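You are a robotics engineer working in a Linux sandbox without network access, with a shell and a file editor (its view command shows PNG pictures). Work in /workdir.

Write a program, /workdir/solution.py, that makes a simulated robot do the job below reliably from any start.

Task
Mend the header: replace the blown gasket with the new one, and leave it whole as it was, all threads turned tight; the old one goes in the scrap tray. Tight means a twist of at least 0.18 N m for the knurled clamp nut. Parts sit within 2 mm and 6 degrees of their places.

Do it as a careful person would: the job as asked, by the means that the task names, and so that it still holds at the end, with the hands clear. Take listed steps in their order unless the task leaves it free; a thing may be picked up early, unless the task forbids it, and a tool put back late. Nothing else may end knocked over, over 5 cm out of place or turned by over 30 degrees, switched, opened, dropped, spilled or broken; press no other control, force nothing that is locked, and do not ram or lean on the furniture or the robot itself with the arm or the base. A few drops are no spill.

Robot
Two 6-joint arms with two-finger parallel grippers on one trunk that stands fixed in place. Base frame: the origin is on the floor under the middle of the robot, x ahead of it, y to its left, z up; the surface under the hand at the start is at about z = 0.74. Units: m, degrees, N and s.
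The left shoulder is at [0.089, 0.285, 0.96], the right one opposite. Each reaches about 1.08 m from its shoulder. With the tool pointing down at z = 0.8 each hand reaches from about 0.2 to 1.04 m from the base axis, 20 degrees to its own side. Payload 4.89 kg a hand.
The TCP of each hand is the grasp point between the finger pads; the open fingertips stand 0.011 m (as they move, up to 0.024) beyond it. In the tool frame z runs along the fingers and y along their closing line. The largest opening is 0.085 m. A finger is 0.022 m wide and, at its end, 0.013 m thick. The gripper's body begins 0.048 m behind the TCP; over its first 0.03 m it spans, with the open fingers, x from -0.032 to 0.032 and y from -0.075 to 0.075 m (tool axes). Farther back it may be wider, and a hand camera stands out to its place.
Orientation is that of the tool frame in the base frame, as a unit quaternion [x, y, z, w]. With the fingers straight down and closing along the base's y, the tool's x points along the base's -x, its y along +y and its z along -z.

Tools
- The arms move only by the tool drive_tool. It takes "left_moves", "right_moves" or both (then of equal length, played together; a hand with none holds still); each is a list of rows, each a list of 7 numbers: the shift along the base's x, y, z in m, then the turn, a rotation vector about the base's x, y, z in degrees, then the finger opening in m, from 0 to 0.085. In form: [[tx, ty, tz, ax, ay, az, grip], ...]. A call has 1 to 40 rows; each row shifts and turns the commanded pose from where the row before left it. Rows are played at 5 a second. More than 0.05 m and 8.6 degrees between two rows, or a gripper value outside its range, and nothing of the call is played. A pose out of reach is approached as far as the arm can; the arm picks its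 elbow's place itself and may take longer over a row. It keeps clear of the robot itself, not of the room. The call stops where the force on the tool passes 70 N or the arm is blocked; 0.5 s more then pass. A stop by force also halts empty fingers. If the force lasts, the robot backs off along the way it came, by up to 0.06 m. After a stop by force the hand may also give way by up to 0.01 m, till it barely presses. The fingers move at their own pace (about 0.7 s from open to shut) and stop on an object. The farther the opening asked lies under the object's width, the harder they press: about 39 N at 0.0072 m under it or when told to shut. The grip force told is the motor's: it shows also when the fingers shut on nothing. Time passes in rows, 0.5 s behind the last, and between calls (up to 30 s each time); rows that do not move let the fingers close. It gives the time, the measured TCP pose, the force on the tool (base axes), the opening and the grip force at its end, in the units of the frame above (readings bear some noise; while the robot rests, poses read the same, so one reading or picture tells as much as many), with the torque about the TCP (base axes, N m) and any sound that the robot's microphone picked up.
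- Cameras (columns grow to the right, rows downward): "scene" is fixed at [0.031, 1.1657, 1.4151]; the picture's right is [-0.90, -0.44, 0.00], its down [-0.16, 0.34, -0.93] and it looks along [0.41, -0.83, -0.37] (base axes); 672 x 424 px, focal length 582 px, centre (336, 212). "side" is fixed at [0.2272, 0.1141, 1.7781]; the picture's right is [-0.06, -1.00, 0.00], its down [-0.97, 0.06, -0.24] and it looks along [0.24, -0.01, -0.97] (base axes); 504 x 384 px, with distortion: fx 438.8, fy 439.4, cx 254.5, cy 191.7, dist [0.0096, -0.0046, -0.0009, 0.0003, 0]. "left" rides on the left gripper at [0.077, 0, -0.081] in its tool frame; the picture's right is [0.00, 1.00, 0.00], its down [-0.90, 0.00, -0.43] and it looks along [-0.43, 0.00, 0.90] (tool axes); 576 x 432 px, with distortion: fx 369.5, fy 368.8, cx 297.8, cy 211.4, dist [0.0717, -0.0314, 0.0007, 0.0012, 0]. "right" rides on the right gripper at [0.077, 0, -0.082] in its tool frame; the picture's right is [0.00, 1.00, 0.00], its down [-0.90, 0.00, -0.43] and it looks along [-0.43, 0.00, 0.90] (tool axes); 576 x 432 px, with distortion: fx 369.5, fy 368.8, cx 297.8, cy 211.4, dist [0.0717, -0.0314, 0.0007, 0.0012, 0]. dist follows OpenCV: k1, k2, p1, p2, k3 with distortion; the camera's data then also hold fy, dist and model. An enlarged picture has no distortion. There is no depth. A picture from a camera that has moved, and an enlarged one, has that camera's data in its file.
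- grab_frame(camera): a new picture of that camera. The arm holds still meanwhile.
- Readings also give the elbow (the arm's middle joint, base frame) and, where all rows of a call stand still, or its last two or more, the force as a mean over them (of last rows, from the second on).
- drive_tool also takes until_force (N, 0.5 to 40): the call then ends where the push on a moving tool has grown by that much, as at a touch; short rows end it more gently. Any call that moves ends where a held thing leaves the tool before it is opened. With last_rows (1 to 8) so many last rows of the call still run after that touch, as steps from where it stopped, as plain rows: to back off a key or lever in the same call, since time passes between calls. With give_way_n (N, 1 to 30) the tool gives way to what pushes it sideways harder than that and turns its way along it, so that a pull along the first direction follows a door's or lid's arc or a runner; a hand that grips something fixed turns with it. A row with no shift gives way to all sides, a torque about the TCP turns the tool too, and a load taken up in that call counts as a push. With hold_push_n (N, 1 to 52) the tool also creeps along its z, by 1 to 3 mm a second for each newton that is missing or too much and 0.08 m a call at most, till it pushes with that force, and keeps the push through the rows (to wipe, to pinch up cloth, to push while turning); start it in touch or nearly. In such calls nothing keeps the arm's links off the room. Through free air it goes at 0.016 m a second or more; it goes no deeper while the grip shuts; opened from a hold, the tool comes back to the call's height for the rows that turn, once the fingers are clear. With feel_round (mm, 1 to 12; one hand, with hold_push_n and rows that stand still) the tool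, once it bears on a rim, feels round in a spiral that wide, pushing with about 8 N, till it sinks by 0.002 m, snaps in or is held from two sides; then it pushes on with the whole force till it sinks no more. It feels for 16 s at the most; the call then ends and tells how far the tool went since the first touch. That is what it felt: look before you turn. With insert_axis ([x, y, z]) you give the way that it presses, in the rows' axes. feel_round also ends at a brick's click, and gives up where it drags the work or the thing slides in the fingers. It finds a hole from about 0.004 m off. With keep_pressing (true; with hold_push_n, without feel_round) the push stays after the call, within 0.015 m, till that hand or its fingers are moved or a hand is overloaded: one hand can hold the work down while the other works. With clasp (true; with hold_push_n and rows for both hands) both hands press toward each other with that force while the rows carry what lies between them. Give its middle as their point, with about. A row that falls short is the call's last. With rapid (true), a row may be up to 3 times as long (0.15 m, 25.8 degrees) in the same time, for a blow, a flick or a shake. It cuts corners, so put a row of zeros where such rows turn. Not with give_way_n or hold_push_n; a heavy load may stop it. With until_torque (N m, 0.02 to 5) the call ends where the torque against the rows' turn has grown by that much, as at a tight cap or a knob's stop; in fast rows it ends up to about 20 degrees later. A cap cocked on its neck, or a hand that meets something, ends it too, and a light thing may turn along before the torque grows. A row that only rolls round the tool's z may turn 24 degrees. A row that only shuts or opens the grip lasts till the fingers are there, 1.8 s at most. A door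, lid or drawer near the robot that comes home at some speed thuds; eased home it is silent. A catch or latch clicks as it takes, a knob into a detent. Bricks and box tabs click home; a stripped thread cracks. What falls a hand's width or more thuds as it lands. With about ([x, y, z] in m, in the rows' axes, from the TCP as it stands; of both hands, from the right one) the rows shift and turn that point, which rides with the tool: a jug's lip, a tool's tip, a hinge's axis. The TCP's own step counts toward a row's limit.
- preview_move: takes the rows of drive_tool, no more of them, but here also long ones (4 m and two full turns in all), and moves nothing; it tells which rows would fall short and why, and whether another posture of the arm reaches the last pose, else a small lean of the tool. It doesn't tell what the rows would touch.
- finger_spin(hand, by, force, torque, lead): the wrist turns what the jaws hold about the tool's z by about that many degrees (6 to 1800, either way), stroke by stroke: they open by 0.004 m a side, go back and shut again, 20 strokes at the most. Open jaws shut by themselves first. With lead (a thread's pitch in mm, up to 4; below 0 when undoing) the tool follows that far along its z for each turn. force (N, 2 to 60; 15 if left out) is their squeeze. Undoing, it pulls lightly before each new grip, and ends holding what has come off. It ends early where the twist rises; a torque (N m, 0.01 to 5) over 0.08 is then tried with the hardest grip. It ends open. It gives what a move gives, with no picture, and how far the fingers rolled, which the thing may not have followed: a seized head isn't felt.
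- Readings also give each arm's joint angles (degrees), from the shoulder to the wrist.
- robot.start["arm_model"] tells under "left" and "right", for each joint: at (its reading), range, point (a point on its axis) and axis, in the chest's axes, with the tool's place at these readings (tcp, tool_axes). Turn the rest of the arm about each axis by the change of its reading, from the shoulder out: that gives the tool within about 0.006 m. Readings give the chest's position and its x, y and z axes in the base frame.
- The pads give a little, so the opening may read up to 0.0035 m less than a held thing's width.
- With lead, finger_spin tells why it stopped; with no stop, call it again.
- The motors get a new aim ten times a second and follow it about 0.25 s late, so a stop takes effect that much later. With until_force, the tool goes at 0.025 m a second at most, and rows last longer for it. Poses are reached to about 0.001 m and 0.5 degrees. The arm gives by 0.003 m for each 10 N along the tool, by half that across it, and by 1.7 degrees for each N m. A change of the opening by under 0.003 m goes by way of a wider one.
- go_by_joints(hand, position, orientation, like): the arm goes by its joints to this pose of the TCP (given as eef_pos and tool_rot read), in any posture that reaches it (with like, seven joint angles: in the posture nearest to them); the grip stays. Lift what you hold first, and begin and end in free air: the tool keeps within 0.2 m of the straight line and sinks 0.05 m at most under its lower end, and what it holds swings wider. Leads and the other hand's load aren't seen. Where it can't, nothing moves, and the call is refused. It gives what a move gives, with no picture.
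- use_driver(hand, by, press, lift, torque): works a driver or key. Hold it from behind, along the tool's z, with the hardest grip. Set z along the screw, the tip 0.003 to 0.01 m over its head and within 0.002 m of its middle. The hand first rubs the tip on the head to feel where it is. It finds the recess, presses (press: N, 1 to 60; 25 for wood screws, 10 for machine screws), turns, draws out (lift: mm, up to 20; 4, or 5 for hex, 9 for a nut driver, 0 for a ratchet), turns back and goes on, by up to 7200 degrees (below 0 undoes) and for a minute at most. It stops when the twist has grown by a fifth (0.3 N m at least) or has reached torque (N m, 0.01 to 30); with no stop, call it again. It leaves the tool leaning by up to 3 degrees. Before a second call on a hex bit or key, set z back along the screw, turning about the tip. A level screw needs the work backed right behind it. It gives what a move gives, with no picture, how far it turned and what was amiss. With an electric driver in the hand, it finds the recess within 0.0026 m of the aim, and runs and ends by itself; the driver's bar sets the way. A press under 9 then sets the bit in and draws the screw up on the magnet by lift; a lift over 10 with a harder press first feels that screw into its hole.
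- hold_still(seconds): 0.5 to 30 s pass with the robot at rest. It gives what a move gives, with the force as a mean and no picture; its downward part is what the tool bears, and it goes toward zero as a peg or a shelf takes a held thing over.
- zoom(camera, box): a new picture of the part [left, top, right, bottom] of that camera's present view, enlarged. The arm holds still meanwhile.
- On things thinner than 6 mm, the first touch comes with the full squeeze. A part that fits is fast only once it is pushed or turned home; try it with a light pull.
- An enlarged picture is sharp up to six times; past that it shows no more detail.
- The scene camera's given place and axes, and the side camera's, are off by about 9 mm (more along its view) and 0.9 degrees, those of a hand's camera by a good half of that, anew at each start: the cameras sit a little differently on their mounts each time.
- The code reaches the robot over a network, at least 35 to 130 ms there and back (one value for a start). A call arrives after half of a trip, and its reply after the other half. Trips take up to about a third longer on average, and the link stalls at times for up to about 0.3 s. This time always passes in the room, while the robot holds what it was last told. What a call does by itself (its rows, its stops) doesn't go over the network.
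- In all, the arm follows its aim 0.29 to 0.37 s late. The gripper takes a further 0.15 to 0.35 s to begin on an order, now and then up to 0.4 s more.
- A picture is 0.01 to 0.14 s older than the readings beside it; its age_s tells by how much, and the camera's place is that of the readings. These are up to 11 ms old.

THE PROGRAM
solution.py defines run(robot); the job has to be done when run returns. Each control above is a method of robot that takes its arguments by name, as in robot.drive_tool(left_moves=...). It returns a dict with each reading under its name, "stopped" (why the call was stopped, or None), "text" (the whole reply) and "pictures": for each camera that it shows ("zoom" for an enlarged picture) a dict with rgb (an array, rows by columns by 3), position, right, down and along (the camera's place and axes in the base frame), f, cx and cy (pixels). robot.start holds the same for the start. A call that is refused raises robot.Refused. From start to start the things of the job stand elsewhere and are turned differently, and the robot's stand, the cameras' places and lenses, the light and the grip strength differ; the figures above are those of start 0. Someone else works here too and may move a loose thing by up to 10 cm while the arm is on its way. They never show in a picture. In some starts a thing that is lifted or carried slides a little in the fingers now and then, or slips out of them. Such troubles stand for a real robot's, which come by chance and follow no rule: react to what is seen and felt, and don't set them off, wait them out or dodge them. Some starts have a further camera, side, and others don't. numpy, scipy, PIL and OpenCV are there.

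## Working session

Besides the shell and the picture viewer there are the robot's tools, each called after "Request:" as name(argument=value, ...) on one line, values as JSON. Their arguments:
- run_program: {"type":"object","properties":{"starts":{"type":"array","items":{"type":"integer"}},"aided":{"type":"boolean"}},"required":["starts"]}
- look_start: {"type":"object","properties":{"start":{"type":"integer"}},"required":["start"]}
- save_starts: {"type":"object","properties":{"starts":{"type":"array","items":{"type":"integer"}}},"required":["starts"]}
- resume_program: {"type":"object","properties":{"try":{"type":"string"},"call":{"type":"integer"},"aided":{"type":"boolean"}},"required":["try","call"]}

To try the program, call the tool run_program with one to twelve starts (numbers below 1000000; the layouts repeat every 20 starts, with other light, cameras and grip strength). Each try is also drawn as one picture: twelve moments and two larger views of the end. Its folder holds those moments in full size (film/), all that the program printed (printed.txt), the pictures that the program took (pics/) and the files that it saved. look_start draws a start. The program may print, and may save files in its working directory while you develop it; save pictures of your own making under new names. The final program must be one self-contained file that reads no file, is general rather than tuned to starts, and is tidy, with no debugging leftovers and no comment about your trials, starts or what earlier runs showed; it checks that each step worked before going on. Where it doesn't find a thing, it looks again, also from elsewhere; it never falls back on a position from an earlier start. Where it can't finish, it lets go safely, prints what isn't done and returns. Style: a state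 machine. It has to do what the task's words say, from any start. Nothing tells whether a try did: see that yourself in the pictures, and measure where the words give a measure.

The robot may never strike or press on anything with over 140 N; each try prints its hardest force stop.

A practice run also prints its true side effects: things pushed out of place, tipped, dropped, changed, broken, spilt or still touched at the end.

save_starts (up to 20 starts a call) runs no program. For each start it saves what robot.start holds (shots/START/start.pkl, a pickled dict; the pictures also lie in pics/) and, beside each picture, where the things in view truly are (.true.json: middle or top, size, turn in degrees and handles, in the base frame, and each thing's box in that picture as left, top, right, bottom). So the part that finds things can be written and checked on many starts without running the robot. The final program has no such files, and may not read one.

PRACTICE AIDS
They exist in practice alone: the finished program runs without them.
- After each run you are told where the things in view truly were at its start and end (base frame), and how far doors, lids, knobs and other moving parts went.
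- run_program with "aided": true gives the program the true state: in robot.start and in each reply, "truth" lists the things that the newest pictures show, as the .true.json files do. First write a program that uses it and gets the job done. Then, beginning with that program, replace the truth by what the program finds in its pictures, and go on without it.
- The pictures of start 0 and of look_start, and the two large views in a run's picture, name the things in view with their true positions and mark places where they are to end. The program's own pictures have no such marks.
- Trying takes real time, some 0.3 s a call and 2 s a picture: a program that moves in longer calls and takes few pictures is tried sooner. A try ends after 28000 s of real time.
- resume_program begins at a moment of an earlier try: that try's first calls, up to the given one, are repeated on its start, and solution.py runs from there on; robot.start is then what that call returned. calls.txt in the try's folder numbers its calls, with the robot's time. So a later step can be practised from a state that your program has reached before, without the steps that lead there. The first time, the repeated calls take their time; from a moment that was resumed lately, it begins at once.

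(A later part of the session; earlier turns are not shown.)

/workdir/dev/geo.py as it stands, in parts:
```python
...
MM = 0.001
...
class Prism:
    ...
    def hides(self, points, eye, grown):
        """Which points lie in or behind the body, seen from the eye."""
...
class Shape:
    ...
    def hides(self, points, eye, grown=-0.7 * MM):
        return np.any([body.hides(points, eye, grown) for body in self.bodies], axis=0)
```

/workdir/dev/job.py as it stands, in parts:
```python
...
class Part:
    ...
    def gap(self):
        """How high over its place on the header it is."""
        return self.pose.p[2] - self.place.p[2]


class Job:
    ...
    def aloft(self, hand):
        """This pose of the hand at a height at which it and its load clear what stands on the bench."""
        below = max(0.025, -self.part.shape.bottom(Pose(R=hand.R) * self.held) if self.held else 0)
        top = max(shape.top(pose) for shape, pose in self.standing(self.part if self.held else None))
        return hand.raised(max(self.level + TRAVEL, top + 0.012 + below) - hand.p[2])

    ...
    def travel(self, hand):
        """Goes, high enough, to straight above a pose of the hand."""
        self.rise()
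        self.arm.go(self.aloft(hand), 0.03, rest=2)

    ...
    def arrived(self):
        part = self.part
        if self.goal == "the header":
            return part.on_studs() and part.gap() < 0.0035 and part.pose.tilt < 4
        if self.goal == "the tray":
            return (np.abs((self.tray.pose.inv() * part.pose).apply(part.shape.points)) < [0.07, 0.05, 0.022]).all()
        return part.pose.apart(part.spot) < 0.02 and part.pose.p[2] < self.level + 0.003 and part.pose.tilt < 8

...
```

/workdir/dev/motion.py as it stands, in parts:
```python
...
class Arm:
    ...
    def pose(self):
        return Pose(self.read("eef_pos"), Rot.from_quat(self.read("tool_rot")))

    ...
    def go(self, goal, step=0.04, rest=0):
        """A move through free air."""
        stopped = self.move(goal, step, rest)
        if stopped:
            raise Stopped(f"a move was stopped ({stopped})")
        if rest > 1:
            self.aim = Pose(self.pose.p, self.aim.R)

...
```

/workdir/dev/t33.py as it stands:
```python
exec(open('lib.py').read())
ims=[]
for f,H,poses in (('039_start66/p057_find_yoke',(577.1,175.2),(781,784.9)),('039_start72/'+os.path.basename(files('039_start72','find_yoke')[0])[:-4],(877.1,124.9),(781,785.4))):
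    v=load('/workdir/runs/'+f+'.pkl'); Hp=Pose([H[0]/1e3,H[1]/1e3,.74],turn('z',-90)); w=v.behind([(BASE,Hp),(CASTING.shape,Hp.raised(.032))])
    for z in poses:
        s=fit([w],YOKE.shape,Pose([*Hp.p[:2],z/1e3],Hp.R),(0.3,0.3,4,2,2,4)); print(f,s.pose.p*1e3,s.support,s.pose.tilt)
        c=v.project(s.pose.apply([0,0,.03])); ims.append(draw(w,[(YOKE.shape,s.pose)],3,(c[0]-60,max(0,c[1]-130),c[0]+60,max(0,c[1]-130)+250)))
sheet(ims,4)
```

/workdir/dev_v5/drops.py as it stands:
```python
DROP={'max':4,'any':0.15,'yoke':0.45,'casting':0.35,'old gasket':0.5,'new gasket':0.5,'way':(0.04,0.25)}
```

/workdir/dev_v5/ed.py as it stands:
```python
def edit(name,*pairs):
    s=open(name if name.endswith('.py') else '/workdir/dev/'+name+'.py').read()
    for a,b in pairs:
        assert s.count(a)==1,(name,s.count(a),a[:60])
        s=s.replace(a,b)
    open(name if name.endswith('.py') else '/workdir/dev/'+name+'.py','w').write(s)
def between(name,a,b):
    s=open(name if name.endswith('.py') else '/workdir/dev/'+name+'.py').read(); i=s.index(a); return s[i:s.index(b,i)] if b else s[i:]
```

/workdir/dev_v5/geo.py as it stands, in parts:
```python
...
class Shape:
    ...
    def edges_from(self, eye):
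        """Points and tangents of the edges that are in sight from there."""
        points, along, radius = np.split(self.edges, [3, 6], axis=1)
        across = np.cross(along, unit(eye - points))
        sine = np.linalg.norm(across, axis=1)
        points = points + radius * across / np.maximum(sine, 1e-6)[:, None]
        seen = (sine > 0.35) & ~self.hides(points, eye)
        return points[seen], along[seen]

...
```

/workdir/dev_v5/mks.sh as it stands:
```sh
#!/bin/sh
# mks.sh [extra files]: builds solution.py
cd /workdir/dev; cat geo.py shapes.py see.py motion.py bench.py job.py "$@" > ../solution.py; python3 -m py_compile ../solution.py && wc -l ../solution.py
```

```bash
cat /tmp/bash_jobs.1000/00199ed7e0b8/stdout
```

```text
miss start42/p022_find_secondnut
miss start42/p023_grasp_secondnut
miss start42/p024_lift_secondnut
miss start42/p025_find_secondnut
miss start42/p026_grasp_secondnut
miss start42/p027_lift_secondnut
miss start46/p062_recover_firstnut
miss start46/p063_recover_firstnut
miss start46/p065_find_firstnut
miss start46/p066_grasp_firstnut
miss start46/p068_setright_firstnut
miss start46/p069_setright_firstnut
miss start46/p070_find_firstnut
miss start46/p071_grasp_firstnut
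('find bench', 'casting') 19 sup [0.54 0.66] paint 0.84 mean [-0.04 0.02 -0.02 0.07 0.68] max [0.65 0.96 0.84 0.61 1.22]
('find bench', 'new gasket') 9 sup [0.95 0.97] paint 1.00 mean [ 0.44 -0.18 -0.04 -0.08 0.09] max [0.7 0.64 0.73 0.56 0.16]
('find bench', 'nut') 48 sup [0.74 0.87] paint 0.91 mean [ 0.01 -0.11 -0.75 0.02 0.13] max [0.97 0.98 1.41 0.39 0.25]
('find bench', 'old gasket') 10 sup [0.86 0.94] paint 0.96 mean [ 0.15 0.11 -0.72 -0.15 0.15] max [0.85 0.98 1.23 0.54 0.29]
('find bench', 'yoke') 18 sup [0.69 0.78] paint 0.97 mean [ 0.13 -0.16 -0.5 -0.01 0.38] max [0.68 0.48 1.1 0.35 0.93]
('find studs', 'casting') 18 sup [0.71 0.77] paint 0.98 mean [-0. -0.1 -0.69 -0.01 0.6 ] max [1. 0.98 2.24 0.35 1.11]
('find studs', 'new gasket') 9 sup [0.78 0.95] paint 1.00 mean [ 0.1 -0.18 -0.53 0.04 0.14] max [0.73 0.92 1.46 0.66 0.25]
('find studs', 'nut') 43 sup [0.64 0.81] paint 0.95 mean [-0.05 -0.06 -0.68 0.08 0.41] max [0.32 0.31 2.45 0.5 1.05]
('find studs', 'old gasket') 9 sup [0.71 0.8 ] paint 0.95 mean [ 0.04 -0.16 -0.89 -0.21 0.19] max [0.83 1.18 1.85 0.75 0.39]
('find studs', 'yoke') 22 sup [0.59 0.85] paint 0.93 mean [-0.2 -0.16 -0.45 -0.06 0.6 ] max [1.29 1. 1.94 0.41 1.45]
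('grasp bench', 'casting') 9 sup [0.68 0.71] paint 0.96 mean [ 0.01 0. -0.28 0.13 0.18] max [0.4 1.2 1.07 0.4 0.39]
('grasp bench', 'new gasket') 9 sup [0.9 0.93] paint 1.00 mean [ 0.32 -0.25 -0.34 -0.07 0.09] max [0.63 0.92 0.93 0.55 0.15]
('grasp bench', 'nut') 22 sup [0.67 0.84] paint 0.83 mean [-0.08 -0.09 -0.71 0.08 0.15] max [0.82 0.89 1.39 0.46 0.28]
('grasp bench', 'yoke') 9 sup [0.79 0.92] paint 0.84 mean [-0.03 -0.28 -0.57 -0.03 0.29] max [0.56 0.78 1.24 0.33 0.59]
('grasp studs', 'casting') 9 sup [0.73 0.76] paint 0.95 mean [-0.03 -0.05 -0.36 0.06 0.55] max [0.31 0.3 1.23 0.28 0.88]
('grasp studs', 'old gasket') 9 sup [0.56 0.8 ] paint 0.94 mean [ 0.02 -0.16 -0.99 -0.2 0.25] max [0.94 1.21 2.04 0.87 0.53]
('grasp studs', 'yoke') 13 sup [0.71 0.9 ] paint 0.70 mean [-0.21 -0.08 -0.9 -0.05 0.48] max [0.95 0.29 1.78 0.33 0.78]
('hand', 'casting') 83 sup [0.7 0.79] paint 0.92 mean [-0.04 -0.06 -0.83 0.08 0.43] max [0.91 1.18 2.02 0.57 1.79]
('hand', 'new gasket') 38 sup [0.84 0.89] paint 1.00 mean [ 0.08 -0.13 -0.72 -0.06 0.35] max [0.92 1.3 2.02 0.6 1.58]
('hand', 'nut') 150 sup [0.58 0.81] paint 0.62 mean [ 0.18 -0.02 0.06 -0.05 1.07] max [ 3.76 2.25 9.4 0.49 17.73]
('hand', 'old gasket') 27 sup [0.77 0.86] paint 0.95 mean [ 0.03 -0.17 -1.35 -0.08 0.49] max [0.9 1.2 2.68 0.59 1.3 ]
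('hand', 'yoke') 69 sup [0.79 0.89] paint 0.65 mean [ 0.02 -0.12 -0.79 -0.05 0.57] max [1.04 1.21 2. 0.42 2.07]
('screwdown studs', 'nut') 24 sup [0.7 0.77] paint 0.94 mean [-0.06 -0.06 -0.85 0.07 0.42] max [0.26 0.32 1.68 0.48 1.29]
('survey', 'new gasket') 9 sup [1. 1.] paint 1.00 mean [-0.24 0.02 -0.46 -0.1 0.75] max [0.72 0.45 1.61 0.77 1.06]
('survey', 'tray') 9 sup [1. 1.] paint 1.00 mean [ 0.97 1.27 -0.19 0.03 0.4 ] max [1.71 2.12 1.13 0.56 0.7 ]

miss start42/p022_find_secondnut
miss start42/p023_grasp_secondnut
miss start42/p025_find_secondnut
miss start42/p026_grasp_secondnut
miss start42/p027_lift_secondnut
miss start46/p062_recover_firstnut
miss start46/p063_recover_firstnut
miss start46/p065_find_firstnut
miss start46/p066_grasp_firstnut
miss start46/p068_setright_firstnut
miss start46/p069_setright_firstnut
miss start46/p070_find_firstnut
miss start46/p071_grasp_firstnut
('find bench', 'casting') 19 sup [0.54 0.68] paint 0.85 mean [-0.01 0.01 0.09 -0.04 0.79] max [0.66 0.92 0.81 0.64 1.45]
('find bench', 'new gasket') 9 sup [0.95 0.97] paint 1.00 mean [ 0.44 -0.18 -0.04 -0.08 0.09] max [0.7 0.64 0.73 0.56 0.16]
('find bench', 'nut') 48 sup [0.74 0.87] paint 0.91 mean [ 0.01 -0.11 -0.76 0.01 0.13] max [0.97 0.97 1.42 0.39 0.26]
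('find bench', 'old gasket') 10 sup [0.86 0.94] paint 0.96 mean [ 0.15 0.11 -0.72 -0.15 0.15] max [0.85 0.98 1.23 0.54 0.29]
('find bench', 'yoke') 18 sup [0.88 0.92] paint 0.97 mean [ 0.1 -0.14 -0.56 -0.01 0.32] max [0.56 0.5 1.32 0.35 0.92]
('find studs', 'casting') 18 sup [0.67 0.79] paint 0.92 mean [-0. -0.1 -0.77 -0.07 0.72] max [1.01 0.98 2.23 0.46 2.09]
('find studs', 'new gasket') 9 sup [0.76 0.95] paint 1.00 mean [ 0.1 -0.18 -0.54 0.04 0.14] max [0.73 0.92 1.45 0.69 0.24]
('find studs', 'nut') 43 sup [0.65 0.82] paint 0.95 mean [-0.05 -0.06 -0.69 0.08 0.41] max [0.32 0.32 2.47 0.48 1.06]
('find studs', 'old gasket') 9 sup [0.71 0.8 ] paint 0.95 mean [ 0.05 -0.16 -0.9 -0.21 0.19] max [0.83 1.18 1.85 0.75 0.42]
('find studs', 'yoke') 22 sup [0.85 0.9 ] paint 0.93 mean [-0.19 -0.15 -0.68 -0.06 0.59] max [1.3 1. 2.17 0.4 1.48]
('grasp bench', 'casting') 9 sup [0.71 0.75] paint 0.96 mean [ 0.03 0.04 -0.28 0.11 0.19] max [0.42 1.19 1.07 0.45 0.45]
('grasp bench', 'new gasket') 9 sup [0.9 0.93] paint 1.00 mean [ 0.32 -0.25 -0.34 -0.07 0.09] max [0.63 0.92 0.93 0.55 0.15]
('grasp bench', 'nut') 22 sup [0.68 0.86] paint 0.83 mean [-0.08 -0.09 -0.72 0.07 0.15] max [0.82 0.89 1.41 0.46 0.29]
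('grasp bench', 'yoke') 9 sup [0.93 0.94] paint 0.85 mean [ 0. -0.27 -0.58 -0.03 0.18] max [0.68 0.78 1.25 0.29 0.33]
('grasp studs', 'casting') 9 sup [0.71 0.83] paint 0.95 mean [-0.01 -0.06 -0.36 0.04 0.54] max [0.34 0.29 1.29 0.34 0.87]
('grasp studs', 'old gasket') 9 sup [0.57 0.8 ] paint 0.94 mean [ 0.03 -0.16 -0.99 -0.2 0.26] max [0.94 1.21 2.05 0.82 0.54]
('grasp studs', 'yoke') 13 sup [0.9 0.92] paint 0.70 mean [-0.21 -0.07 -0.98 -0.05 0.51] max [0.95 0.29 1.78 0.33 0.98]
('hand', 'casting') 83 sup [0.74 0.81] paint 0.93 mean [ 0. -0.06 -0.8 0.04 0.43] max [0.85 1.23 1.97 0.5 1.89]
('hand', 'new gasket') 38 sup [0.84 0.89] paint 1.00 mean [ 0.08 -0.13 -0.72 -0.06 0.35] max [0.92 1.3 2.02 0.6 1.58]
('hand', 'nut') 151 sup [0.56 0.81] paint 0.62 mean [ 0.21 0.01 -0. -0.02 1.1 ] max [ 4.18 2.35 9.39 0.49 18.38]
('hand', 'old gasket') 27 sup [0.77 0.86] paint 0.95 mean [ 0.03 -0.17 -1.35 -0.08 0.49] max [0.9 1.2 2.68 0.59 1.3 ]
('hand', 'yoke') 69 sup [0.78 0.92] paint 0.65 mean [ 0.03 -0.11 -0.86 -0.06 0.51] max [1.16 1.22 2.17 0.52 2.06]
('screwdown studs', 'nut') 24 sup [0.71 0.79] paint 0.94 mean [-0.06 -0.06 -0.85 0.08 0.42] max [0.25 0.31 1.67 0.48 1.28]
('survey', 'new gasket') 9 sup [1. 1.] paint 1.00 mean [-0.24 0.03 -0.47 -0.12 0.72] max [0.7 0.45 1.6 0.76 1.06]
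('survey', 'tray') 9 sup [1. 1.] paint 1.00 mean [ 0.95 1.28 -0.19 0.04 0.4 ] max [1.71 2.13 1.11 0.54 0.7 ]
geo.py:125:    def hides(self, points, eye, grown):
geo.py:161:        seen = (sine > 0.35) & ~self.hides(points, eye, -0.3 * MM)
geo.py:164:    def hides(self, points, eye, grown=-0.7 * MM):
geo.py:165:        return np.any([body.hides(points, eye, grown) for body in self.bodies], axis=0)
see.py:32:    return np.any([shape.hides(back.apply(points), back.apply(eye), 0.7 * MM) for shape, back in backs], axis=0)
```

```bash
cd /workdir/dev; python3 - <<'EOF'
from ed import *
edit('geo',("~self.hides(points, eye, -0.3 * MM)","~self.hides(points, eye)"),("grown=-0.7 * MM","grown=-0.3 * MM"))
edit('job',("part.gap() < 0.0035 and part.pose.tilt < 4","part.gap() < (2.5 + 0.5 * self.tries) * MM and part.pose.tilt < 4"),
("self.arm.go(self.aloft(hand), 0.03, rest=2)","self.arm.go(self.aloft(hand), 0.02 if self.held else 0.03, rest=2)"))
EOF
python3 t33.py; echo "DROP={'max':2,'any':0.22,'yoke':0.35,'casting':0.3,'old gasket':0,'new gasket':0,'way':(0.07,0.25)}" > drops.py; ./mks.sh hook.py drops.py
```

```text
039_start66/p057_find_yoke [577.08 175.18 779.95] 0.8754063687390752 0.6716420751278607
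039_start66/p057_find_yoke [577.08 175.16 780.31] 0.8825947547781057 0.7277844094517796
039_start72/p020_find_yoke [877.1  124.91 780.62] 0.8804429173469543 0.08835422768077235
039_start72/p020_find_yoke [877.1  124.88 781.23] 0.8805090516317086 0.007796379152052064
1779 ../solution.py
```

Request:
run_program(starts=[71,74,75,76,77,78,79,80,81,82,83,84], aided=true)

```text
start 71: the program ran to its end; ended at 1132 s after 663 calls; force stops 0; side effects: none; picture: runs/040_start71/film.png
truly, at the start (base frame, m): new gasket middle [0.449, -0.091, 0.759], turned -95.0 degrees; header casting middle [0.456, 0.075, 0.788], turned -90.0 degrees; clamp yoke middle [0.427, 0.075, 0.798], turned -90.0 degrees; knurled clamp nut middle [0.427, 0.11, 0.823], turned -90.0 degrees; knurled clamp nut middle [0.427, 0.04, 0.823], turned -90.0 degrees; blown gasket middle [0.427, 0.075, 0.771], turned -90.0 degrees; scrap tray top [0.29, -0.123, 0.744], turned -55.0 degrees; whistle leaflet middle [0.631, -0.435, 0.873], turned -90.0 degrees; wet header leaflet middle [0.631, 0.005, 0.873], turned -90.0 degrees; gasket rest middle [0.449, -0.091, 0.749], turned -95.0 degrees; whistle lever middle [0.333, -0.309, 0.764], turned -90.0 degrees; acorn nut middle [0.339, -0.413, 0.763], turned -90.0 degrees; spacer sleeve middle [0.333, -0.47, 0.771], turned -90.0 degrees; valve spring middle [0.263, -0.26, 0.759], turned -90.0 degrees; steel ball middle [0.263, -0.31, 0.761], turned -90.0 degrees
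truly, at the end (base frame, m): new gasket middle [0.426, 0.074, 0.771], turned -90.0 degrees; header casting middle [0.456, 0.075, 0.788], turned -90.0 degrees; clamp yoke middle [0.427, 0.075, 0.798], turned -90.0 degrees; knurled clamp nut middle [0.427, 0.11, 0.823], turned 78.0 degrees; knurled clamp nut middle [0.427, 0.04, 0.823], turned 40.0 degrees; blown gasket middle [0.29, -0.122, 0.745], turned 121.0 degrees; scrap tray top [0.29, -0.123, 0.744], turned -55.0 degrees; gasket rest middle [0.449, -0.091, 0.749], turned -95.0 degrees; wet header leaflet middle [0.631, 0.005, 0.873], turned -90.0 degrees; scrap tray middle [0.29, -0.123, 0.751], turned -55.0 degrees; whistle leaflet middle [0.631, -0.435, 0.873], turned -90.0 degrees; whistle bell middle [0.333, -0.535, 0.773], turned -90.0 degrees; spacer sleeve middle [0.333, -0.47, 0.771], turned -90.0 degrees; acorn nut middle [0.339, -0.413, 0.763], turned -90.0 degrees; valve bonnet middle [0.263, -0.485, 0.768], turned -90.0 degrees; whistle parts board middle [0.299, -0.435, 0.753], turned -90.0 degrees
The header is mended.
t 1132 previews 166 {'find': 28, 'drop': 2, 'recover': 3, 'set_right': 2, 'drag': 0, 'back_off': 0}

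start 74: the program ran to its end; ended at 801 s after 479 calls; force stops 0; side effects: none; picture: runs/040_start74/film.png
truly, at the start (base frame, m): new gasket middle [0.505, -0.076, 0.759], turned -86.0 degrees; header casting middle [0.506, 0.125, 0.788], turned -90.0 degrees; clamp yoke middle [0.477, 0.125, 0.798], turned -90.0 degrees; knurled clamp nut middle [0.477, 0.16, 0.823], turned -90.0 degrees; knurled clamp nut middle [0.477, 0.09, 0.823], turned -90.0 degrees; blown gasket middle [0.477, 0.125, 0.771], turned -90.0 degrees; scrap tray top [0.348, 0.022, 0.744], turned -91.0 degrees; wet header leaflet middle [0.67, 0.054, 0.873], turned -91.0 degrees; gasket rest middle [0.505, -0.076, 0.749], turned -86.0 degrees; whistle lever middle [0.383, -0.259, 0.764], turned -90.0 degrees; whistle leaflet middle [0.681, -0.385, 0.873], turned -90.0 degrees; scrap tray middle [0.348, 0.022, 0.751], turned -91.0 degrees
truly, at the end (base frame, m): new gasket middle [0.478, 0.126, 0.771], turned -90.0 degrees; header casting middle [0.506, 0.125, 0.788], turned -90.0 degrees; clamp yoke middle [0.477, 0.125, 0.798], turned -90.0 degrees; knurled clamp nut middle [0.477, 0.16, 0.823], turned 32.0 degrees; knurled clamp nut middle [0.477, 0.09, 0.823], turned 53.0 degrees; blown gasket middle [0.349, 0.023, 0.745], turned -91.0 degrees; scrap tray top [0.348, 0.022, 0.744], turned -91.0 degrees; scrap tray middle [0.348, 0.022, 0.751], turned -91.0 degrees; wet header leaflet middle [0.67, 0.054, 0.873], turned -91.0 degrees; gasket rest middle [0.505, -0.076, 0.749], turned -86.0 degrees; whistle bell middle [0.383, -0.485, 0.773], turned -90.0 degrees; spacer sleeve middle [0.383, -0.42, 0.771], turned -90.0 degrees; valve bonnet middle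 [0.313, -0.435, 0.768], turned -90.0 degrees; copper washer middle [0.313, -0.5, 0.759], turned -90.0 degrees; acorn nut middle [0.389, -0.363, 0.763], turned -90.0 degrees; whistle leaflet middle [0.681, -0.385, 0.873], turned -90.0 degrees
The header is mended.
t 801 previews 123 {'find': 21, 'drop': 0, 'recover': 0, 'set_right': 0, 'drag': 0, 'back_off': 0}

start 75: the program ran to its end; ended at 1473 s after 780 calls; force stops 0; side effects: none; picture: runs/040_start75/film.png
truly, at the start (base frame, m): new gasket middle [0.432, -0.13, 0.759], turned -113.0 degrees; header casting middle [0.456, 0.075, 0.788], turned -90.0 degrees; clamp yoke middle [0.427, 0.075, 0.798], turned -90.0 degrees; knurled clamp nut middle [0.427, 0.11, 0.823], turned -90.0 degrees; knurled clamp nut middle [0.427, 0.04, 0.823], turned -90.0 degrees; blown gasket middle [0.427, 0.075, 0.771], turned -90.0 degrees; scrap tray top [0.291, -0.052, 0.744], turned -107.0 degrees; whistle leaflet middle [0.631, -0.435, 0.873], turned -90.0 degrees; wet header leaflet middle [0.631, 0.005, 0.873], turned -90.0 degrees; gasket rest middle [0.432, -0.13, 0.749], turned -113.0 degrees; whistle lever middle [0.333, -0.309, 0.764], turned -90.0 degrees
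truly, at the end (base frame, m): new gasket middle [0.427, 0.075, 0.771], turned -90.0 degrees; header casting middle [0.456, 0.074, 0.788], turned -90.0 degrees; clamp yoke middle [0.427, 0.074, 0.798], turned -90.0 degrees; knurled clamp nut middle [0.427, 0.11, 0.823], turned 127.0 degrees; knurled clamp nut middle [0.427, 0.04, 0.823], turned 2.0 degrees; blown gasket middle [0.291, -0.052, 0.745], turned -108.0 degrees; scrap tray top [0.292, -0.052, 0.744], turned -107.0 degrees; scrap tray middle [0.292, -0.052, 0.751], turned -107.0 degrees; wet header leaflet middle [0.631, 0.005, 0.873], turned -90.0 degrees; gasket rest middle [0.432, -0.13, 0.749], turned -113.0 degrees; whistle leaflet middle [0.631, -0.435, 0.873], turned -90.0 degrees; whistle bell middle [0.333, -0.535, 0.773], turned -90.0 degrees; spacer sleeve middle [0.333, -0.47, 0.771], turned -90.0 degrees; acorn nut middle [0.339, -0.413, 0.763], turned -90.0 degrees; whistle parts board middle [0.299, -0.435, 0.753], turned -90.0 degrees; whistle lever middle [0.333, -0.309, 0.764], turned -90.0 degrees
The header is mended.
t 1472 previews 219 {'find': 33, 'drop': 2, 'recover': 4, 'set_right': 5, 'drag': 0, 'back_off': 0}

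start 76: the program ran to its end; ended at 892 s after 482 calls; force stops 0; side effects: none; picture: runs/040_start76/film.png
truly, at the start (base frame, m): new gasket middle [0.578, -0.118, 0.759], turned -100.0 degrees; header casting middle [0.556, 0.025, 0.788], turned -90.0 degrees; clamp yoke middle [0.527, 0.025, 0.798], turned -90.0 degrees; knurled clamp nut middle [0.527, 0.06, 0.823], turned -90.0 degrees; knurled clamp nut middle [0.527, -0.01, 0.823], turned -90.0 degrees; blown gasket middle [0.527, 0.025, 0.771], turned -90.0 degrees; scrap tray top [0.41, -0.117, 0.744], turned -113.0 degrees; wet header leaflet middle [0.731, -0.045, 0.873], turned -90.0 degrees; gasket rest middle [0.578, -0.118, 0.749], turned -100.0 degrees; whistle lever middle [0.433, -0.359, 0.764], turned -90.0 degrees; scrap tray middle [0.41, -0.117, 0.751], turned -113.0 degrees; valve spring middle [0.363, -0.31, 0.759], turned -90.0 degrees; steel ball middle [0.363, -0.36, 0.761], turned -90.0 degrees; valve plunger middle [0.363, -0.415, 0.763], turned -90.0 degrees; acorn nut middle [0.439, -0.463, 0.763], turned -90.0 degrees; whistle leaflet middle [0.731, -0.485, 0.873], turned -90.0 degrees
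truly, at the end (base frame, m): new gasket middle [0.527, 0.026, 0.771], turned -90.0 degrees; header casting middle [0.556, 0.025, 0.788], turned -90.0 degrees; clamp yoke middle [0.527, 0.026, 0.798], turned -90.0 degrees; knurled clamp nut middle [0.527, 0.06, 0.823], turned 23.0 degrees; knurled clamp nut middle [0.527, -0.01, 0.823], turned 22.0 degrees; blown gasket middle [0.41, -0.118, 0.745], turned -113.0 degrees; scrap tray top [0.41, -0.117, 0.744], turned -113.0 degrees; scrap tray middle [0.41, -0.117, 0.751], turned -113.0 degrees; gasket rest middle [0.578, -0.118, 0.749], turned -100.0 degrees; wet header leaflet middle [0.731, -0.045, 0.873], turned -90.0 degrees; spacer sleeve middle [0.433, -0.52, 0.771], turned -90.0 degrees; whistle bell middle [0.433, -0.585, 0.773], turned -90.0 degrees; acorn nut middle [0.439, -0.463, 0.763], turned -90.0 degrees; valve bonnet middle [0.363, -0.535, 0.768], turned -90.0 degrees; valve plunger middle [0.363, -0.415, 0.763], turned -90.0 degrees; pivot pin middle [0.36, -0.47, 0.761], turned -90.0 degrees
The header is mended.
t 892 previews 103 {'find': 22, 'drop': 1, 'recover': 1, 'set_right': 0, 'drag': 0, 'back_off': 0}

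start 77: the program ran to its end; ended at 1280 s after 679 calls; force stops 0; side effects: none; picture: runs/040_start77/film.png
truly, at the start (base frame, m): new gasket middle [0.514, -0.087, 0.759], turned -80.0 degrees; header casting middle [0.556, 0.125, 0.788], turned -90.0 degrees; clamp yoke middle [0.527, 0.125, 0.798], turned -90.0 degrees; knurled clamp nut middle [0.527, 0.16, 0.823], turned -90.0 degrees; knurled clamp nut middle [0.527, 0.09, 0.823], turned -90.0 degrees; blown gasket middle [0.527, 0.125, 0.771], turned -90.0 degrees; scrap tray top [0.389, -0.048, 0.744], turned -103.0 degrees; gasket rest middle [0.514, -0.087, 0.749], turned -80.0 degrees; wet header leaflet middle [0.729, 0.054, 0.873], turned -91.0 degrees; scrap tray middle [0.389, -0.048, 0.751], turned -103.0 degrees; whistle lever middle [0.433, -0.259, 0.764], turned -90.0 degrees; valve spring middle [0.363, -0.21, 0.759], turned -90.0 degrees; steel ball middle [0.363, -0.26, 0.761], turned -90.0 degrees; valve plunger middle [0.363, -0.315, 0.763], turned -90.0 degrees; whistle leaflet middle [0.731, -0.385, 0.873], turned -90.0 degrees; acorn nut middle [0.439, -0.363, 0.763], turned -90.0 degrees
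truly, at the end (base frame, m): new gasket middle [0.528, 0.125, 0.771], turned -90.0 degrees; header casting middle [0.556, 0.125, 0.788], turned -90.0 degrees; clamp yoke middle [0.527, 0.125, 0.798], turned -90.0 degrees; knurled clamp nut middle [0.527, 0.16, 0.823], turned 18.0 degrees; knurled clamp nut middle [0.527, 0.09, 0.823], turned -168.0 degrees; blown gasket middle [0.39, -0.048, 0.745], turned -102.0 degrees; scrap tray top [0.389, -0.048, 0.744], turned -103.0 degrees; wet header leaflet middle [0.729, 0.054, 0.873], turned -91.0 degrees; scrap tray middle [0.389, -0.048, 0.751], turned -103.0 degrees; gasket rest middle [0.514, -0.087, 0.749], turned -80.0 degrees; whistle bell middle [0.433, -0.485, 0.773], turned -90.0 degrees; spacer sleeve middle [0.433, -0.42, 0.771], turned -90.0 degrees; valve bonnet middle [0.363, -0.435, 0.768], turned -90.0 degrees; copper washer middle [0.363, -0.5, 0.759], turned -90.0 degrees; acorn nut middle [0.439, -0.363, 0.763], turned -90.0 degrees; pivot pin middle [0.36, -0.37, 0.761], turned -90.0 degrees
The header is mended.
t 1280 previews 167 {'find': 28, 'drop': 2, 'recover': 3, 'set_right': 4, 'drag': 0, 'back_off': 0}

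start 78: the program ran to its end; ended at 905 s after 516 calls; force stops 0; side effects: none; picture: runs/040_start78/film.png
truly, at the start (base frame, m): new gasket middle [0.44, 0.024, 0.759], turned -101.0 degrees; header casting middle [0.456, 0.175, 0.788], turned -90.0 degrees; clamp yoke middle [0.427, 0.175, 0.798], turned -90.0 degrees; knurled clamp nut middle [0.427, 0.21, 0.823], turned -90.0 degrees; knurled clamp nut middle [0.427, 0.14, 0.823], turned -90.0 degrees; blown gasket middle [0.427, 0.175, 0.771], turned -90.0 degrees; scrap tray top [0.316, 0.001, 0.744], turned -83.0 degrees; wet header leaflet middle [0.625, 0.103, 0.873], turned -92.0 degrees; gasket rest middle [0.44, 0.024, 0.749], turned -101.0 degrees; scrap tray middle [0.316, 0.001, 0.751], turned -83.0 degrees; whistle lever middle [0.333, -0.209, 0.764], turned -90.0 degrees; valve spring middle [0.263, -0.16, 0.759], turned -90.0 degrees
truly, at the end (base frame, m): new gasket middle [0.44, 0.024, 0.759], turned -101.0 degrees; header casting middle [0.487, 0.115, 0.756], turned 179.0 degrees; clamp yoke middle [0.434, -0.086, 0.757], turned -135.0 degrees; knurled clamp nut middle [0.317, 0.257, 0.748], turned 42.0 degrees; knurled clamp nut middle [0.287, 0.106, 0.748], turned 76.0 degrees; blown gasket middle [0.426, 0.174, 0.771], turned -90.0 degrees; scrap tray top [0.316, 0.001, 0.744], turned -83.0 degrees; wet header leaflet middle [0.635, 0.103, 0.873], turned -91.0 degrees; gasket rest middle [0.44, 0.024, 0.749], turned -101.0 degrees; scrap tray middle [0.316, 0.001, 0.751], turned -83.0 degrees; whistle bell middle [0.333, -0.435, 0.773], turned -90.0 degrees; whistle leaflet middle [0.631, -0.335, 0.873], turned -90.0 degrees; spacer sleeve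 middle [0.333, -0.37, 0.771], turned -90.0 degrees; copper washer middle [0.263, -0.45, 0.759], turned -90.0 degrees; valve bonnet middle [0.263, -0.385, 0.768], turned -90.0 degrees; acorn nut middle [0.339, -0.313, 0.763], turned -90.0 degrees
Stopped: the casting does not get to the bench. Not done: casting to the bench, old gasket to the tray, new gasket to the header, casting to the header, yoke to the header, first nut to the header, second nut to the header.
t 904 previews 236 {'find': 30, 'drop': 1, 'recover': 1, 'set_right': 0, 'drag': 12, 'back_off': 0}

start 79: the program ran to its end; ended at 959 s after 485 calls; force stops 0; side effects: none; picture: runs/040_start79/film.png
truly, at the start (base frame, m): new gasket middle [0.511, -0.124, 0.759], turned -70.0 degrees; header casting middle [0.506, 0.075, 0.788], turned -90.0 degrees; clamp yoke middle [0.477, 0.075, 0.798], turned -90.0 degrees; knurled clamp nut middle [0.477, 0.11, 0.823], turned -90.0 degrees; knurled clamp nut middle [0.477, 0.04, 0.823], turned -90.0 degrees; blown gasket middle [0.477, 0.075, 0.771], turned -90.0 degrees; scrap tray top [0.359, -0.05, 0.744], turned -63.0 degrees; gasket rest middle [0.511, -0.124, 0.749], turned -70.0 degrees; wet header leaflet middle [0.681, 0.005, 0.873], turned -90.0 degrees; whistle lever middle [0.383, -0.309, 0.764], turned -90.0 degrees; whistle leaflet middle [0.681, -0.435, 0.873], turned -90.0 degrees; scrap tray middle [0.359, -0.05, 0.751], turned -63.0 degrees; valve spring middle [0.313, -0.26, 0.759], turned -90.0 degrees; steel ball middle [0.313, -0.31, 0.761], turned -90.0 degrees; acorn nut middle [0.389, -0.413, 0.763], turned -90.0 degrees; valve plunger middle [0.313, -0.365, 0.763], turned -90.0 degrees
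truly, at the end (base frame, m): new gasket middle [0.477, 0.075, 0.771], turned -90.0 degrees; header casting middle [0.506, 0.075, 0.788], turned -90.0 degrees; clamp yoke middle [0.477, 0.075, 0.798], turned -90.0 degrees; knurled clamp nut middle [0.477, 0.11, 0.823], turned 43.0 degrees; knurled clamp nut middle [0.477, 0.04, 0.823], turned 21.0 degrees; blown gasket middle [0.361, -0.052, 0.745], turned -63.0 degrees; scrap tray top [0.359, -0.05, 0.744], turned -63.0 degrees; scrap tray middle [0.359, -0.05, 0.751], turned -63.0 degrees; wet header leaflet middle [0.681, 0.005, 0.873], turned -90.0 degrees; gasket rest middle [0.511, -0.124, 0.749], turned -70.0 degrees; whistle bell middle [0.383, -0.535, 0.773], turned -90.0 degrees; spacer sleeve middle [0.383, -0.47, 0.771], turned -90.0 degrees; acorn nut middle [0.389, -0.413, 0.763], turned -90.0 degrees; valve bonnet middle [0.313, -0.485, 0.768], turned -90.0 degrees; whistle leaflet middle [0.681, -0.435, 0.873], turned -90.0 degrees; copper washer middle [0.313, -0.55, 0.759], turned -90.0 degrees
The header is mended.
t 959 previews 108 {'find': 22, 'drop': 2, 'recover': 2, 'set_right': 0, 'drag': 0, 'back_off': 0}

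start 80: the program ran to its end; ended at 1189 s after 632 calls; force stops 0; side effects: none; picture: runs/040_start80/film.png
truly, at the start (base frame, m): new gasket middle [0.512, -0.073, 0.759], turned -107.0 degrees; header casting middle [0.556, 0.125, 0.788], turned -90.0 degrees; clamp yoke middle [0.527, 0.125, 0.798], turned -90.0 degrees; knurled clamp nut middle [0.527, 0.16, 0.823], turned -90.0 degrees; knurled clamp nut middle [0.527, 0.09, 0.823], turned -90.0 degrees; blown gasket middle [0.527, 0.125, 0.771], turned -90.0 degrees; scrap tray top [0.395, -0.066, 0.744], turned -93.0 degrees; gasket rest middle [0.512, -0.073, 0.749], turned -107.0 degrees; whistle lever middle [0.433, -0.259, 0.764], turned -90.0 degrees; wet header leaflet middle [0.731, 0.055, 0.873], turned -90.0 degrees; scrap tray middle [0.395, -0.066, 0.751], turned -93.0 degrees; valve spring middle [0.363, -0.21, 0.759], turned -90.0 degrees; steel ball middle [0.363, -0.26, 0.761], turned -90.0 degrees; whistle leaflet middle [0.731, -0.385, 0.873], turned -90.0 degrees; valve plunger middle [0.363, -0.315, 0.763], turned -90.0 degrees; acorn nut middle [0.439, -0.363, 0.763], turned -90.0 degrees
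truly, at the end (base frame, m): new gasket middle [0.526, 0.125, 0.771], turned -90.0 degrees; header casting middle [0.556, 0.124, 0.788], turned -90.0 degrees; clamp yoke middle [0.527, 0.124, 0.798], turned -90.0 degrees; knurled clamp nut middle [0.527, 0.16, 0.823], turned -2.0 degrees; knurled clamp nut middle [0.527, 0.09, 0.823], turned 24.0 degrees; blown gasket middle [0.396, -0.064, 0.745], turned -93.0 degrees; scrap tray top [0.396, -0.066, 0.744], turned -93.0 degrees; wet header leaflet middle [0.731, 0.055, 0.873], turned -90.0 degrees; gasket rest middle [0.512, -0.073, 0.749], turned -107.0 degrees; scrap tray middle [0.396, -0.066, 0.751], turned -93.0 degrees; whistle bell middle [0.433, -0.485, 0.773], turned -90.0 degrees; spacer sleeve middle [0.433, -0.42, 0.771], turned -90.0 degrees; valve bonnet middle [0.363, -0.435, 0.768], turned -90.0 degrees; copper washer middle [0.363, -0.5, 0.759], turned -90.0 degrees; acorn nut middle [0.439, -0.363, 0.763], turned -90.0 degrees; pivot pin middle [0.36, -0.37, 0.761], turned -90.0 degrees
The header is mended.
t 1189 previews 166 {'find': 25, 'drop': 2, 'recover': 2, 'set_right': 3, 'drag': 0, 'back_off': 0}

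start 81: the program ran to its end; ended at 1287 s after 727 calls; force stops 0; side effects: none; picture: runs/040_start81/film.png
truly, at the start (base frame, m): new gasket middle [0.471, -0.12, 0.759], turned -86.0 degrees; header casting middle [0.456, 0.075, 0.788], turned -90.0 degrees; clamp yoke middle [0.427, 0.075, 0.798], turned -90.0 degrees; knurled clamp nut middle [0.427, 0.11, 0.823], turned -90.0 degrees; knurled clamp nut middle [0.427, 0.04, 0.823], turned -90.0 degrees; blown gasket middle [0.427, 0.075, 0.771], turned -90.0 degrees; scrap tray top [0.302, -0.021, 0.744], turned -76.0 degrees; wet header leaflet middle [0.626, 0.003, 0.873], turned -92.0 degrees; gasket rest middle [0.471, -0.12, 0.749], turned -86.0 degrees; whistle leaflet middle [0.631, -0.435, 0.873], turned -90.0 degrees; whistle lever middle [0.333, -0.309, 0.764], turned -90.0 degrees; scrap tray middle [0.302, -0.021, 0.751], turned -76.0 degrees; valve spring middle [0.263, -0.26, 0.759], turned -90.0 degrees; steel ball middle [0.263, -0.31, 0.761], turned -90.0 degrees
truly, at the end (base frame, m): new gasket middle [0.428, 0.075, 0.771], turned -90.0 degrees; header casting middle [0.456, 0.075, 0.788], turned -90.0 degrees; clamp yoke middle [0.427, 0.074, 0.798], turned -90.0 degrees; knurled clamp nut middle [0.427, 0.11, 0.823], turned 24.0 degrees; knurled clamp nut middle [0.427, 0.04, 0.823], turned 173.0 degrees; blown gasket middle [0.303, -0.018, 0.745], turned -76.0 degrees; scrap tray top [0.302, -0.021, 0.744], turned -76.0 degrees; scrap tray middle [0.302, -0.021, 0.751], turned -76.0 degrees; wet header leaflet middle [0.626, 0.003, 0.873], turned -92.0 degrees; gasket rest middle [0.472, -0.12, 0.749], turned -86.0 degrees; whistle leaflet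 middle [0.635, -0.44, 0.873], turned -91.0 degrees; whistle bell middle [0.333, -0.535, 0.773], turned -90.0 degrees; spacer sleeve middle [0.333, -0.47, 0.771], turned -90.0 degrees; acorn nut middle [0.339, -0.413, 0.763], turned -90.0 degrees; valve bonnet middle [0.263, -0.485, 0.768], turned -90.0 degrees; whistle parts board middle [0.299, -0.435, 0.753], turned -90.0 degrees
The header is mended.
t 1287 previews 230 {'find': 30, 'drop': 2, 'recover': 2, 'set_right': 4, 'drag': 0, 'back_off': 0}

start 82: the program ran to its end; ended at 1216 s after 787 calls; force stops 0; side effects: none; picture: runs/040_start82/film.png
truly, at the start (base frame, m): new gasket middle [0.579, -0.095, 0.759], turned -90.0 degrees; header casting middle [0.556, 0.125, 0.788], turned -90.0 degrees; clamp yoke middle [0.527, 0.125, 0.798], turned -90.0 degrees; knurled clamp nut middle [0.527, 0.16, 0.823], turned -90.0 degrees; knurled clamp nut middle [0.527, 0.09, 0.823], turned -90.0 degrees; blown gasket middle [0.527, 0.125, 0.771], turned -90.0 degrees; scrap tray top [0.427, -0.031, 0.744], turned -95.0 degrees; whistle leaflet middle [0.731, -0.385, 0.873], turned -90.0 degrees; gasket rest middle [0.579, -0.095, 0.749], turned -90.0 degrees; whistle lever middle [0.433, -0.259, 0.764], turned -90.0 degrees; wet header leaflet middle [0.731, 0.055, 0.873], turned -90.0 degrees; acorn nut middle [0.439, -0.363, 0.763], turned -90.0 degrees; valve spring middle [0.363, -0.21, 0.759], turned -90.0 degrees; steel ball middle [0.363, -0.26, 0.761], turned -90.0 degrees; valve plunger middle [0.363, -0.315, 0.763], turned -90.0 degrees; spacer sleeve middle [0.433, -0.42, 0.771], turned -90.0 degrees
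truly, at the end (base frame, m): new gasket middle [0.612, 0.051, 0.741], turned -79.0 degrees; header casting middle [0.428, 0.135, 0.756], turned -45.0 degrees; clamp yoke middle [0.535, -0.015, 0.757], turned -132.0 degrees; knurled clamp nut middle [0.547, -0.176, 0.748], turned 27.0 degrees; knurled clamp nut middle [0.387, 0.194, 0.748], turned 73.0 degrees; blown gasket middle [0.428, -0.03, 0.745], turned -95.0 degrees; scrap tray top [0.427, -0.031, 0.744], turned -95.0 degrees; wet header leaflet middle [0.735, 0.055, 0.873], turned -90.0 degrees; gasket rest middle [0.557, -0.045, 0.749], turned -75.0 degrees; scrap tray middle [0.427, -0.031, 0.751], turned -95.0 degrees; whistle bell middle [0.433, -0.485, 0.773], turned -90.0 degrees; spacer sleeve middle [0.433, -0.42, 0.771], turned -90.0 degrees; valve bonnet middle [0.363, -0.435, 0.768], turned -90.0 degrees; copper washer middle [0.363, -0.5, 0.759], turned -90.0 degrees; acorn nut middle [0.439, -0.363, 0.763], turned -90.0 degrees; pivot pin middle [0.36, -0.37, 0.761], turned -90.0 degrees
Stopped: the new gasket does not get to the header. Not done: new gasket to the header, casting to the header, yoke to the header, first nut to the header, second nut to the header.
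t 1216 previews 355 {'find': 41, 'drop': 2, 'recover': 3, 'set_right': 1, 'drag': 14, 'back_off': 0}

start 83: the program ran to its end; ended at 892 s after 519 calls; force stops 0; side effects: none; picture: runs/040_start83/film.png
truly, at the start (base frame, m): new gasket middle [0.44, 0.017, 0.759], turned -84.0 degrees; header casting middle [0.556, 0.125, 0.788], turned -90.0 degrees; clamp yoke middle [0.527, 0.125, 0.798], turned -90.0 degrees; knurled clamp nut middle [0.527, 0.16, 0.823], turned -90.0 degrees; knurled clamp nut middle [0.527, 0.09, 0.823], turned -90.0 degrees; blown gasket middle [0.527, 0.125, 0.771], turned -90.0 degrees; scrap tray top [0.39, 0.188, 0.744], turned -94.0 degrees; wet header leaflet middle [0.727, 0.051, 0.873], turned -91.0 degrees; whistle leaflet middle [0.731, -0.385, 0.873], turned -90.0 degrees; whistle lever middle [0.433, -0.259, 0.764], turned -90.0 degrees; gasket rest middle [0.44, 0.017, 0.749], turned -84.0 degrees; scrap tray middle [0.39, 0.188, 0.751], turned -94.0 degrees; acorn nut middle [0.439, -0.363, 0.763], turned -90.0 degrees; valve plunger middle [0.363, -0.315, 0.763], turned -90.0 degrees
truly, at the end (base frame, m): new gasket middle [0.526, 0.124, 0.771], turned -90.0 degrees; header casting middle [0.556, 0.125, 0.788], turned -90.0 degrees; clamp yoke middle [0.527, 0.125, 0.798], turned -90.0 degrees; knurled clamp nut middle [0.527, 0.16, 0.823], turned 27.0 degrees; knurled clamp nut middle [0.527, 0.09, 0.823], turned -63.0 degrees; blown gasket middle [0.391, 0.19, 0.745], turned -94.0 degrees; scrap tray top [0.39, 0.188, 0.744], turned -94.0 degrees; scrap tray middle [0.39, 0.188, 0.751], turned -94.0 degrees; gasket rest middle [0.441, 0.017, 0.749], turned -84.0 degrees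; wet header leaflet middle [0.727, 0.051, 0.873], turned -91.0 degrees; whistle bell middle [0.433, -0.485, 0.773], turned -90.0 degrees; spacer sleeve middle [0.433, -0.42, 0.771], turned -90.0 degrees; valve bonnet middle [0.363, -0.435, 0.768], turned -90.0 degrees; copper washer middle [0.363, -0.5, 0.759], turned -90.0 degrees; acorn nut middle [0.439, -0.363, 0.763], turned -90.0 degrees; pivot pin middle [0.36, -0.37, 0.761], turned -90.0 degrees
The header is mended.
t 892 previews 140 {'find': 21, 'drop': 0, 'recover': 0, 'set_right': 0, 'drag': 0, 'back_off': 0}

start 84: the program ran to its end; ended at 1359 s after 692 calls; force stops 0; side effects: none; picture: runs/040_start84/film.png
truly, at the start (base frame, m): new gasket middle [0.633, -0.143, 0.759], turned -93.0 degrees; header casting middle [0.656, 0.075, 0.788], turned -90.0 degrees; clamp yoke middle [0.627, 0.075, 0.798], turned -90.0 degrees; knurled clamp nut middle [0.627, 0.11, 0.823], turned -90.0 degrees; knurled clamp nut middle [0.627, 0.04, 0.823], turned -90.0 degrees; blown gasket middle [0.627, 0.075, 0.771], turned -90.0 degrees; scrap tray top [0.502, -0.038, 0.744], turned 85.0 degrees; valve spring middle [0.463, -0.26, 0.759], turned -90.0 degrees; whistle lever middle [0.533, -0.309, 0.764], turned -90.0 degrees; steel ball middle [0.463, -0.31, 0.761], turned -90.0 degrees; gasket rest middle [0.633, -0.143, 0.749], turned -93.0 degrees; valve plunger middle [0.463, -0.365, 0.763], turned -90.0 degrees; scrap tray middle [0.502, -0.038, 0.751], turned 85.0 degrees; acorn nut middle [0.539, -0.413, 0.763], turned -90.0 degrees; pivot pin middle [0.46, -0.42, 0.761], turned -90.0 degrees; whistle parts board middle [0.499, -0.435, 0.753], turned -90.0 degrees
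truly, at the end (base frame, m): new gasket middle [0.628, 0.076, 0.771], turned -90.0 degrees; header casting middle [0.656, 0.075, 0.788], turned -90.0 degrees; clamp yoke middle [0.627, 0.074, 0.798], turned -90.0 degrees; knurled clamp nut middle [0.627, 0.11, 0.823], turned -83.0 degrees; knurled clamp nut middle [0.627, 0.04, 0.823], turned 90.0 degrees; blown gasket middle [0.503, -0.039, 0.745], turned -95.0 degrees; scrap tray top [0.502, -0.04, 0.744], turned 85.0 degrees; scrap tray middle [0.502, -0.04, 0.751], turned 85.0 degrees; wet header leaflet middle [0.837, 0.009, 0.873], turned -90.0 degrees; gasket rest middle [0.633, -0.143, 0.749], turned -93.0 degrees; whistle bell middle [0.533, -0.535, 0.773], turned -90.0 degrees; valve bonnet middle [0.463, -0.485, 0.768], turned -90.0 degrees; spacer sleeve middle [0.533, -0.47, 0.771], turned -90.0 degrees; copper washer middle [0.463, -0.55, 0.759], turned -90.0 degrees; pivot pin middle [0.46, -0.42, 0.761], turned -90.0 degrees; valve plunger middle [0.463, -0.365, 0.763], turned -90.0 degrees
The header is mended.
t 1359 previews 175 {'find': 30, 'drop': 2, 'recover': 4, 'set_right': 3, 'drag': 0, 'back_off': 0}
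```

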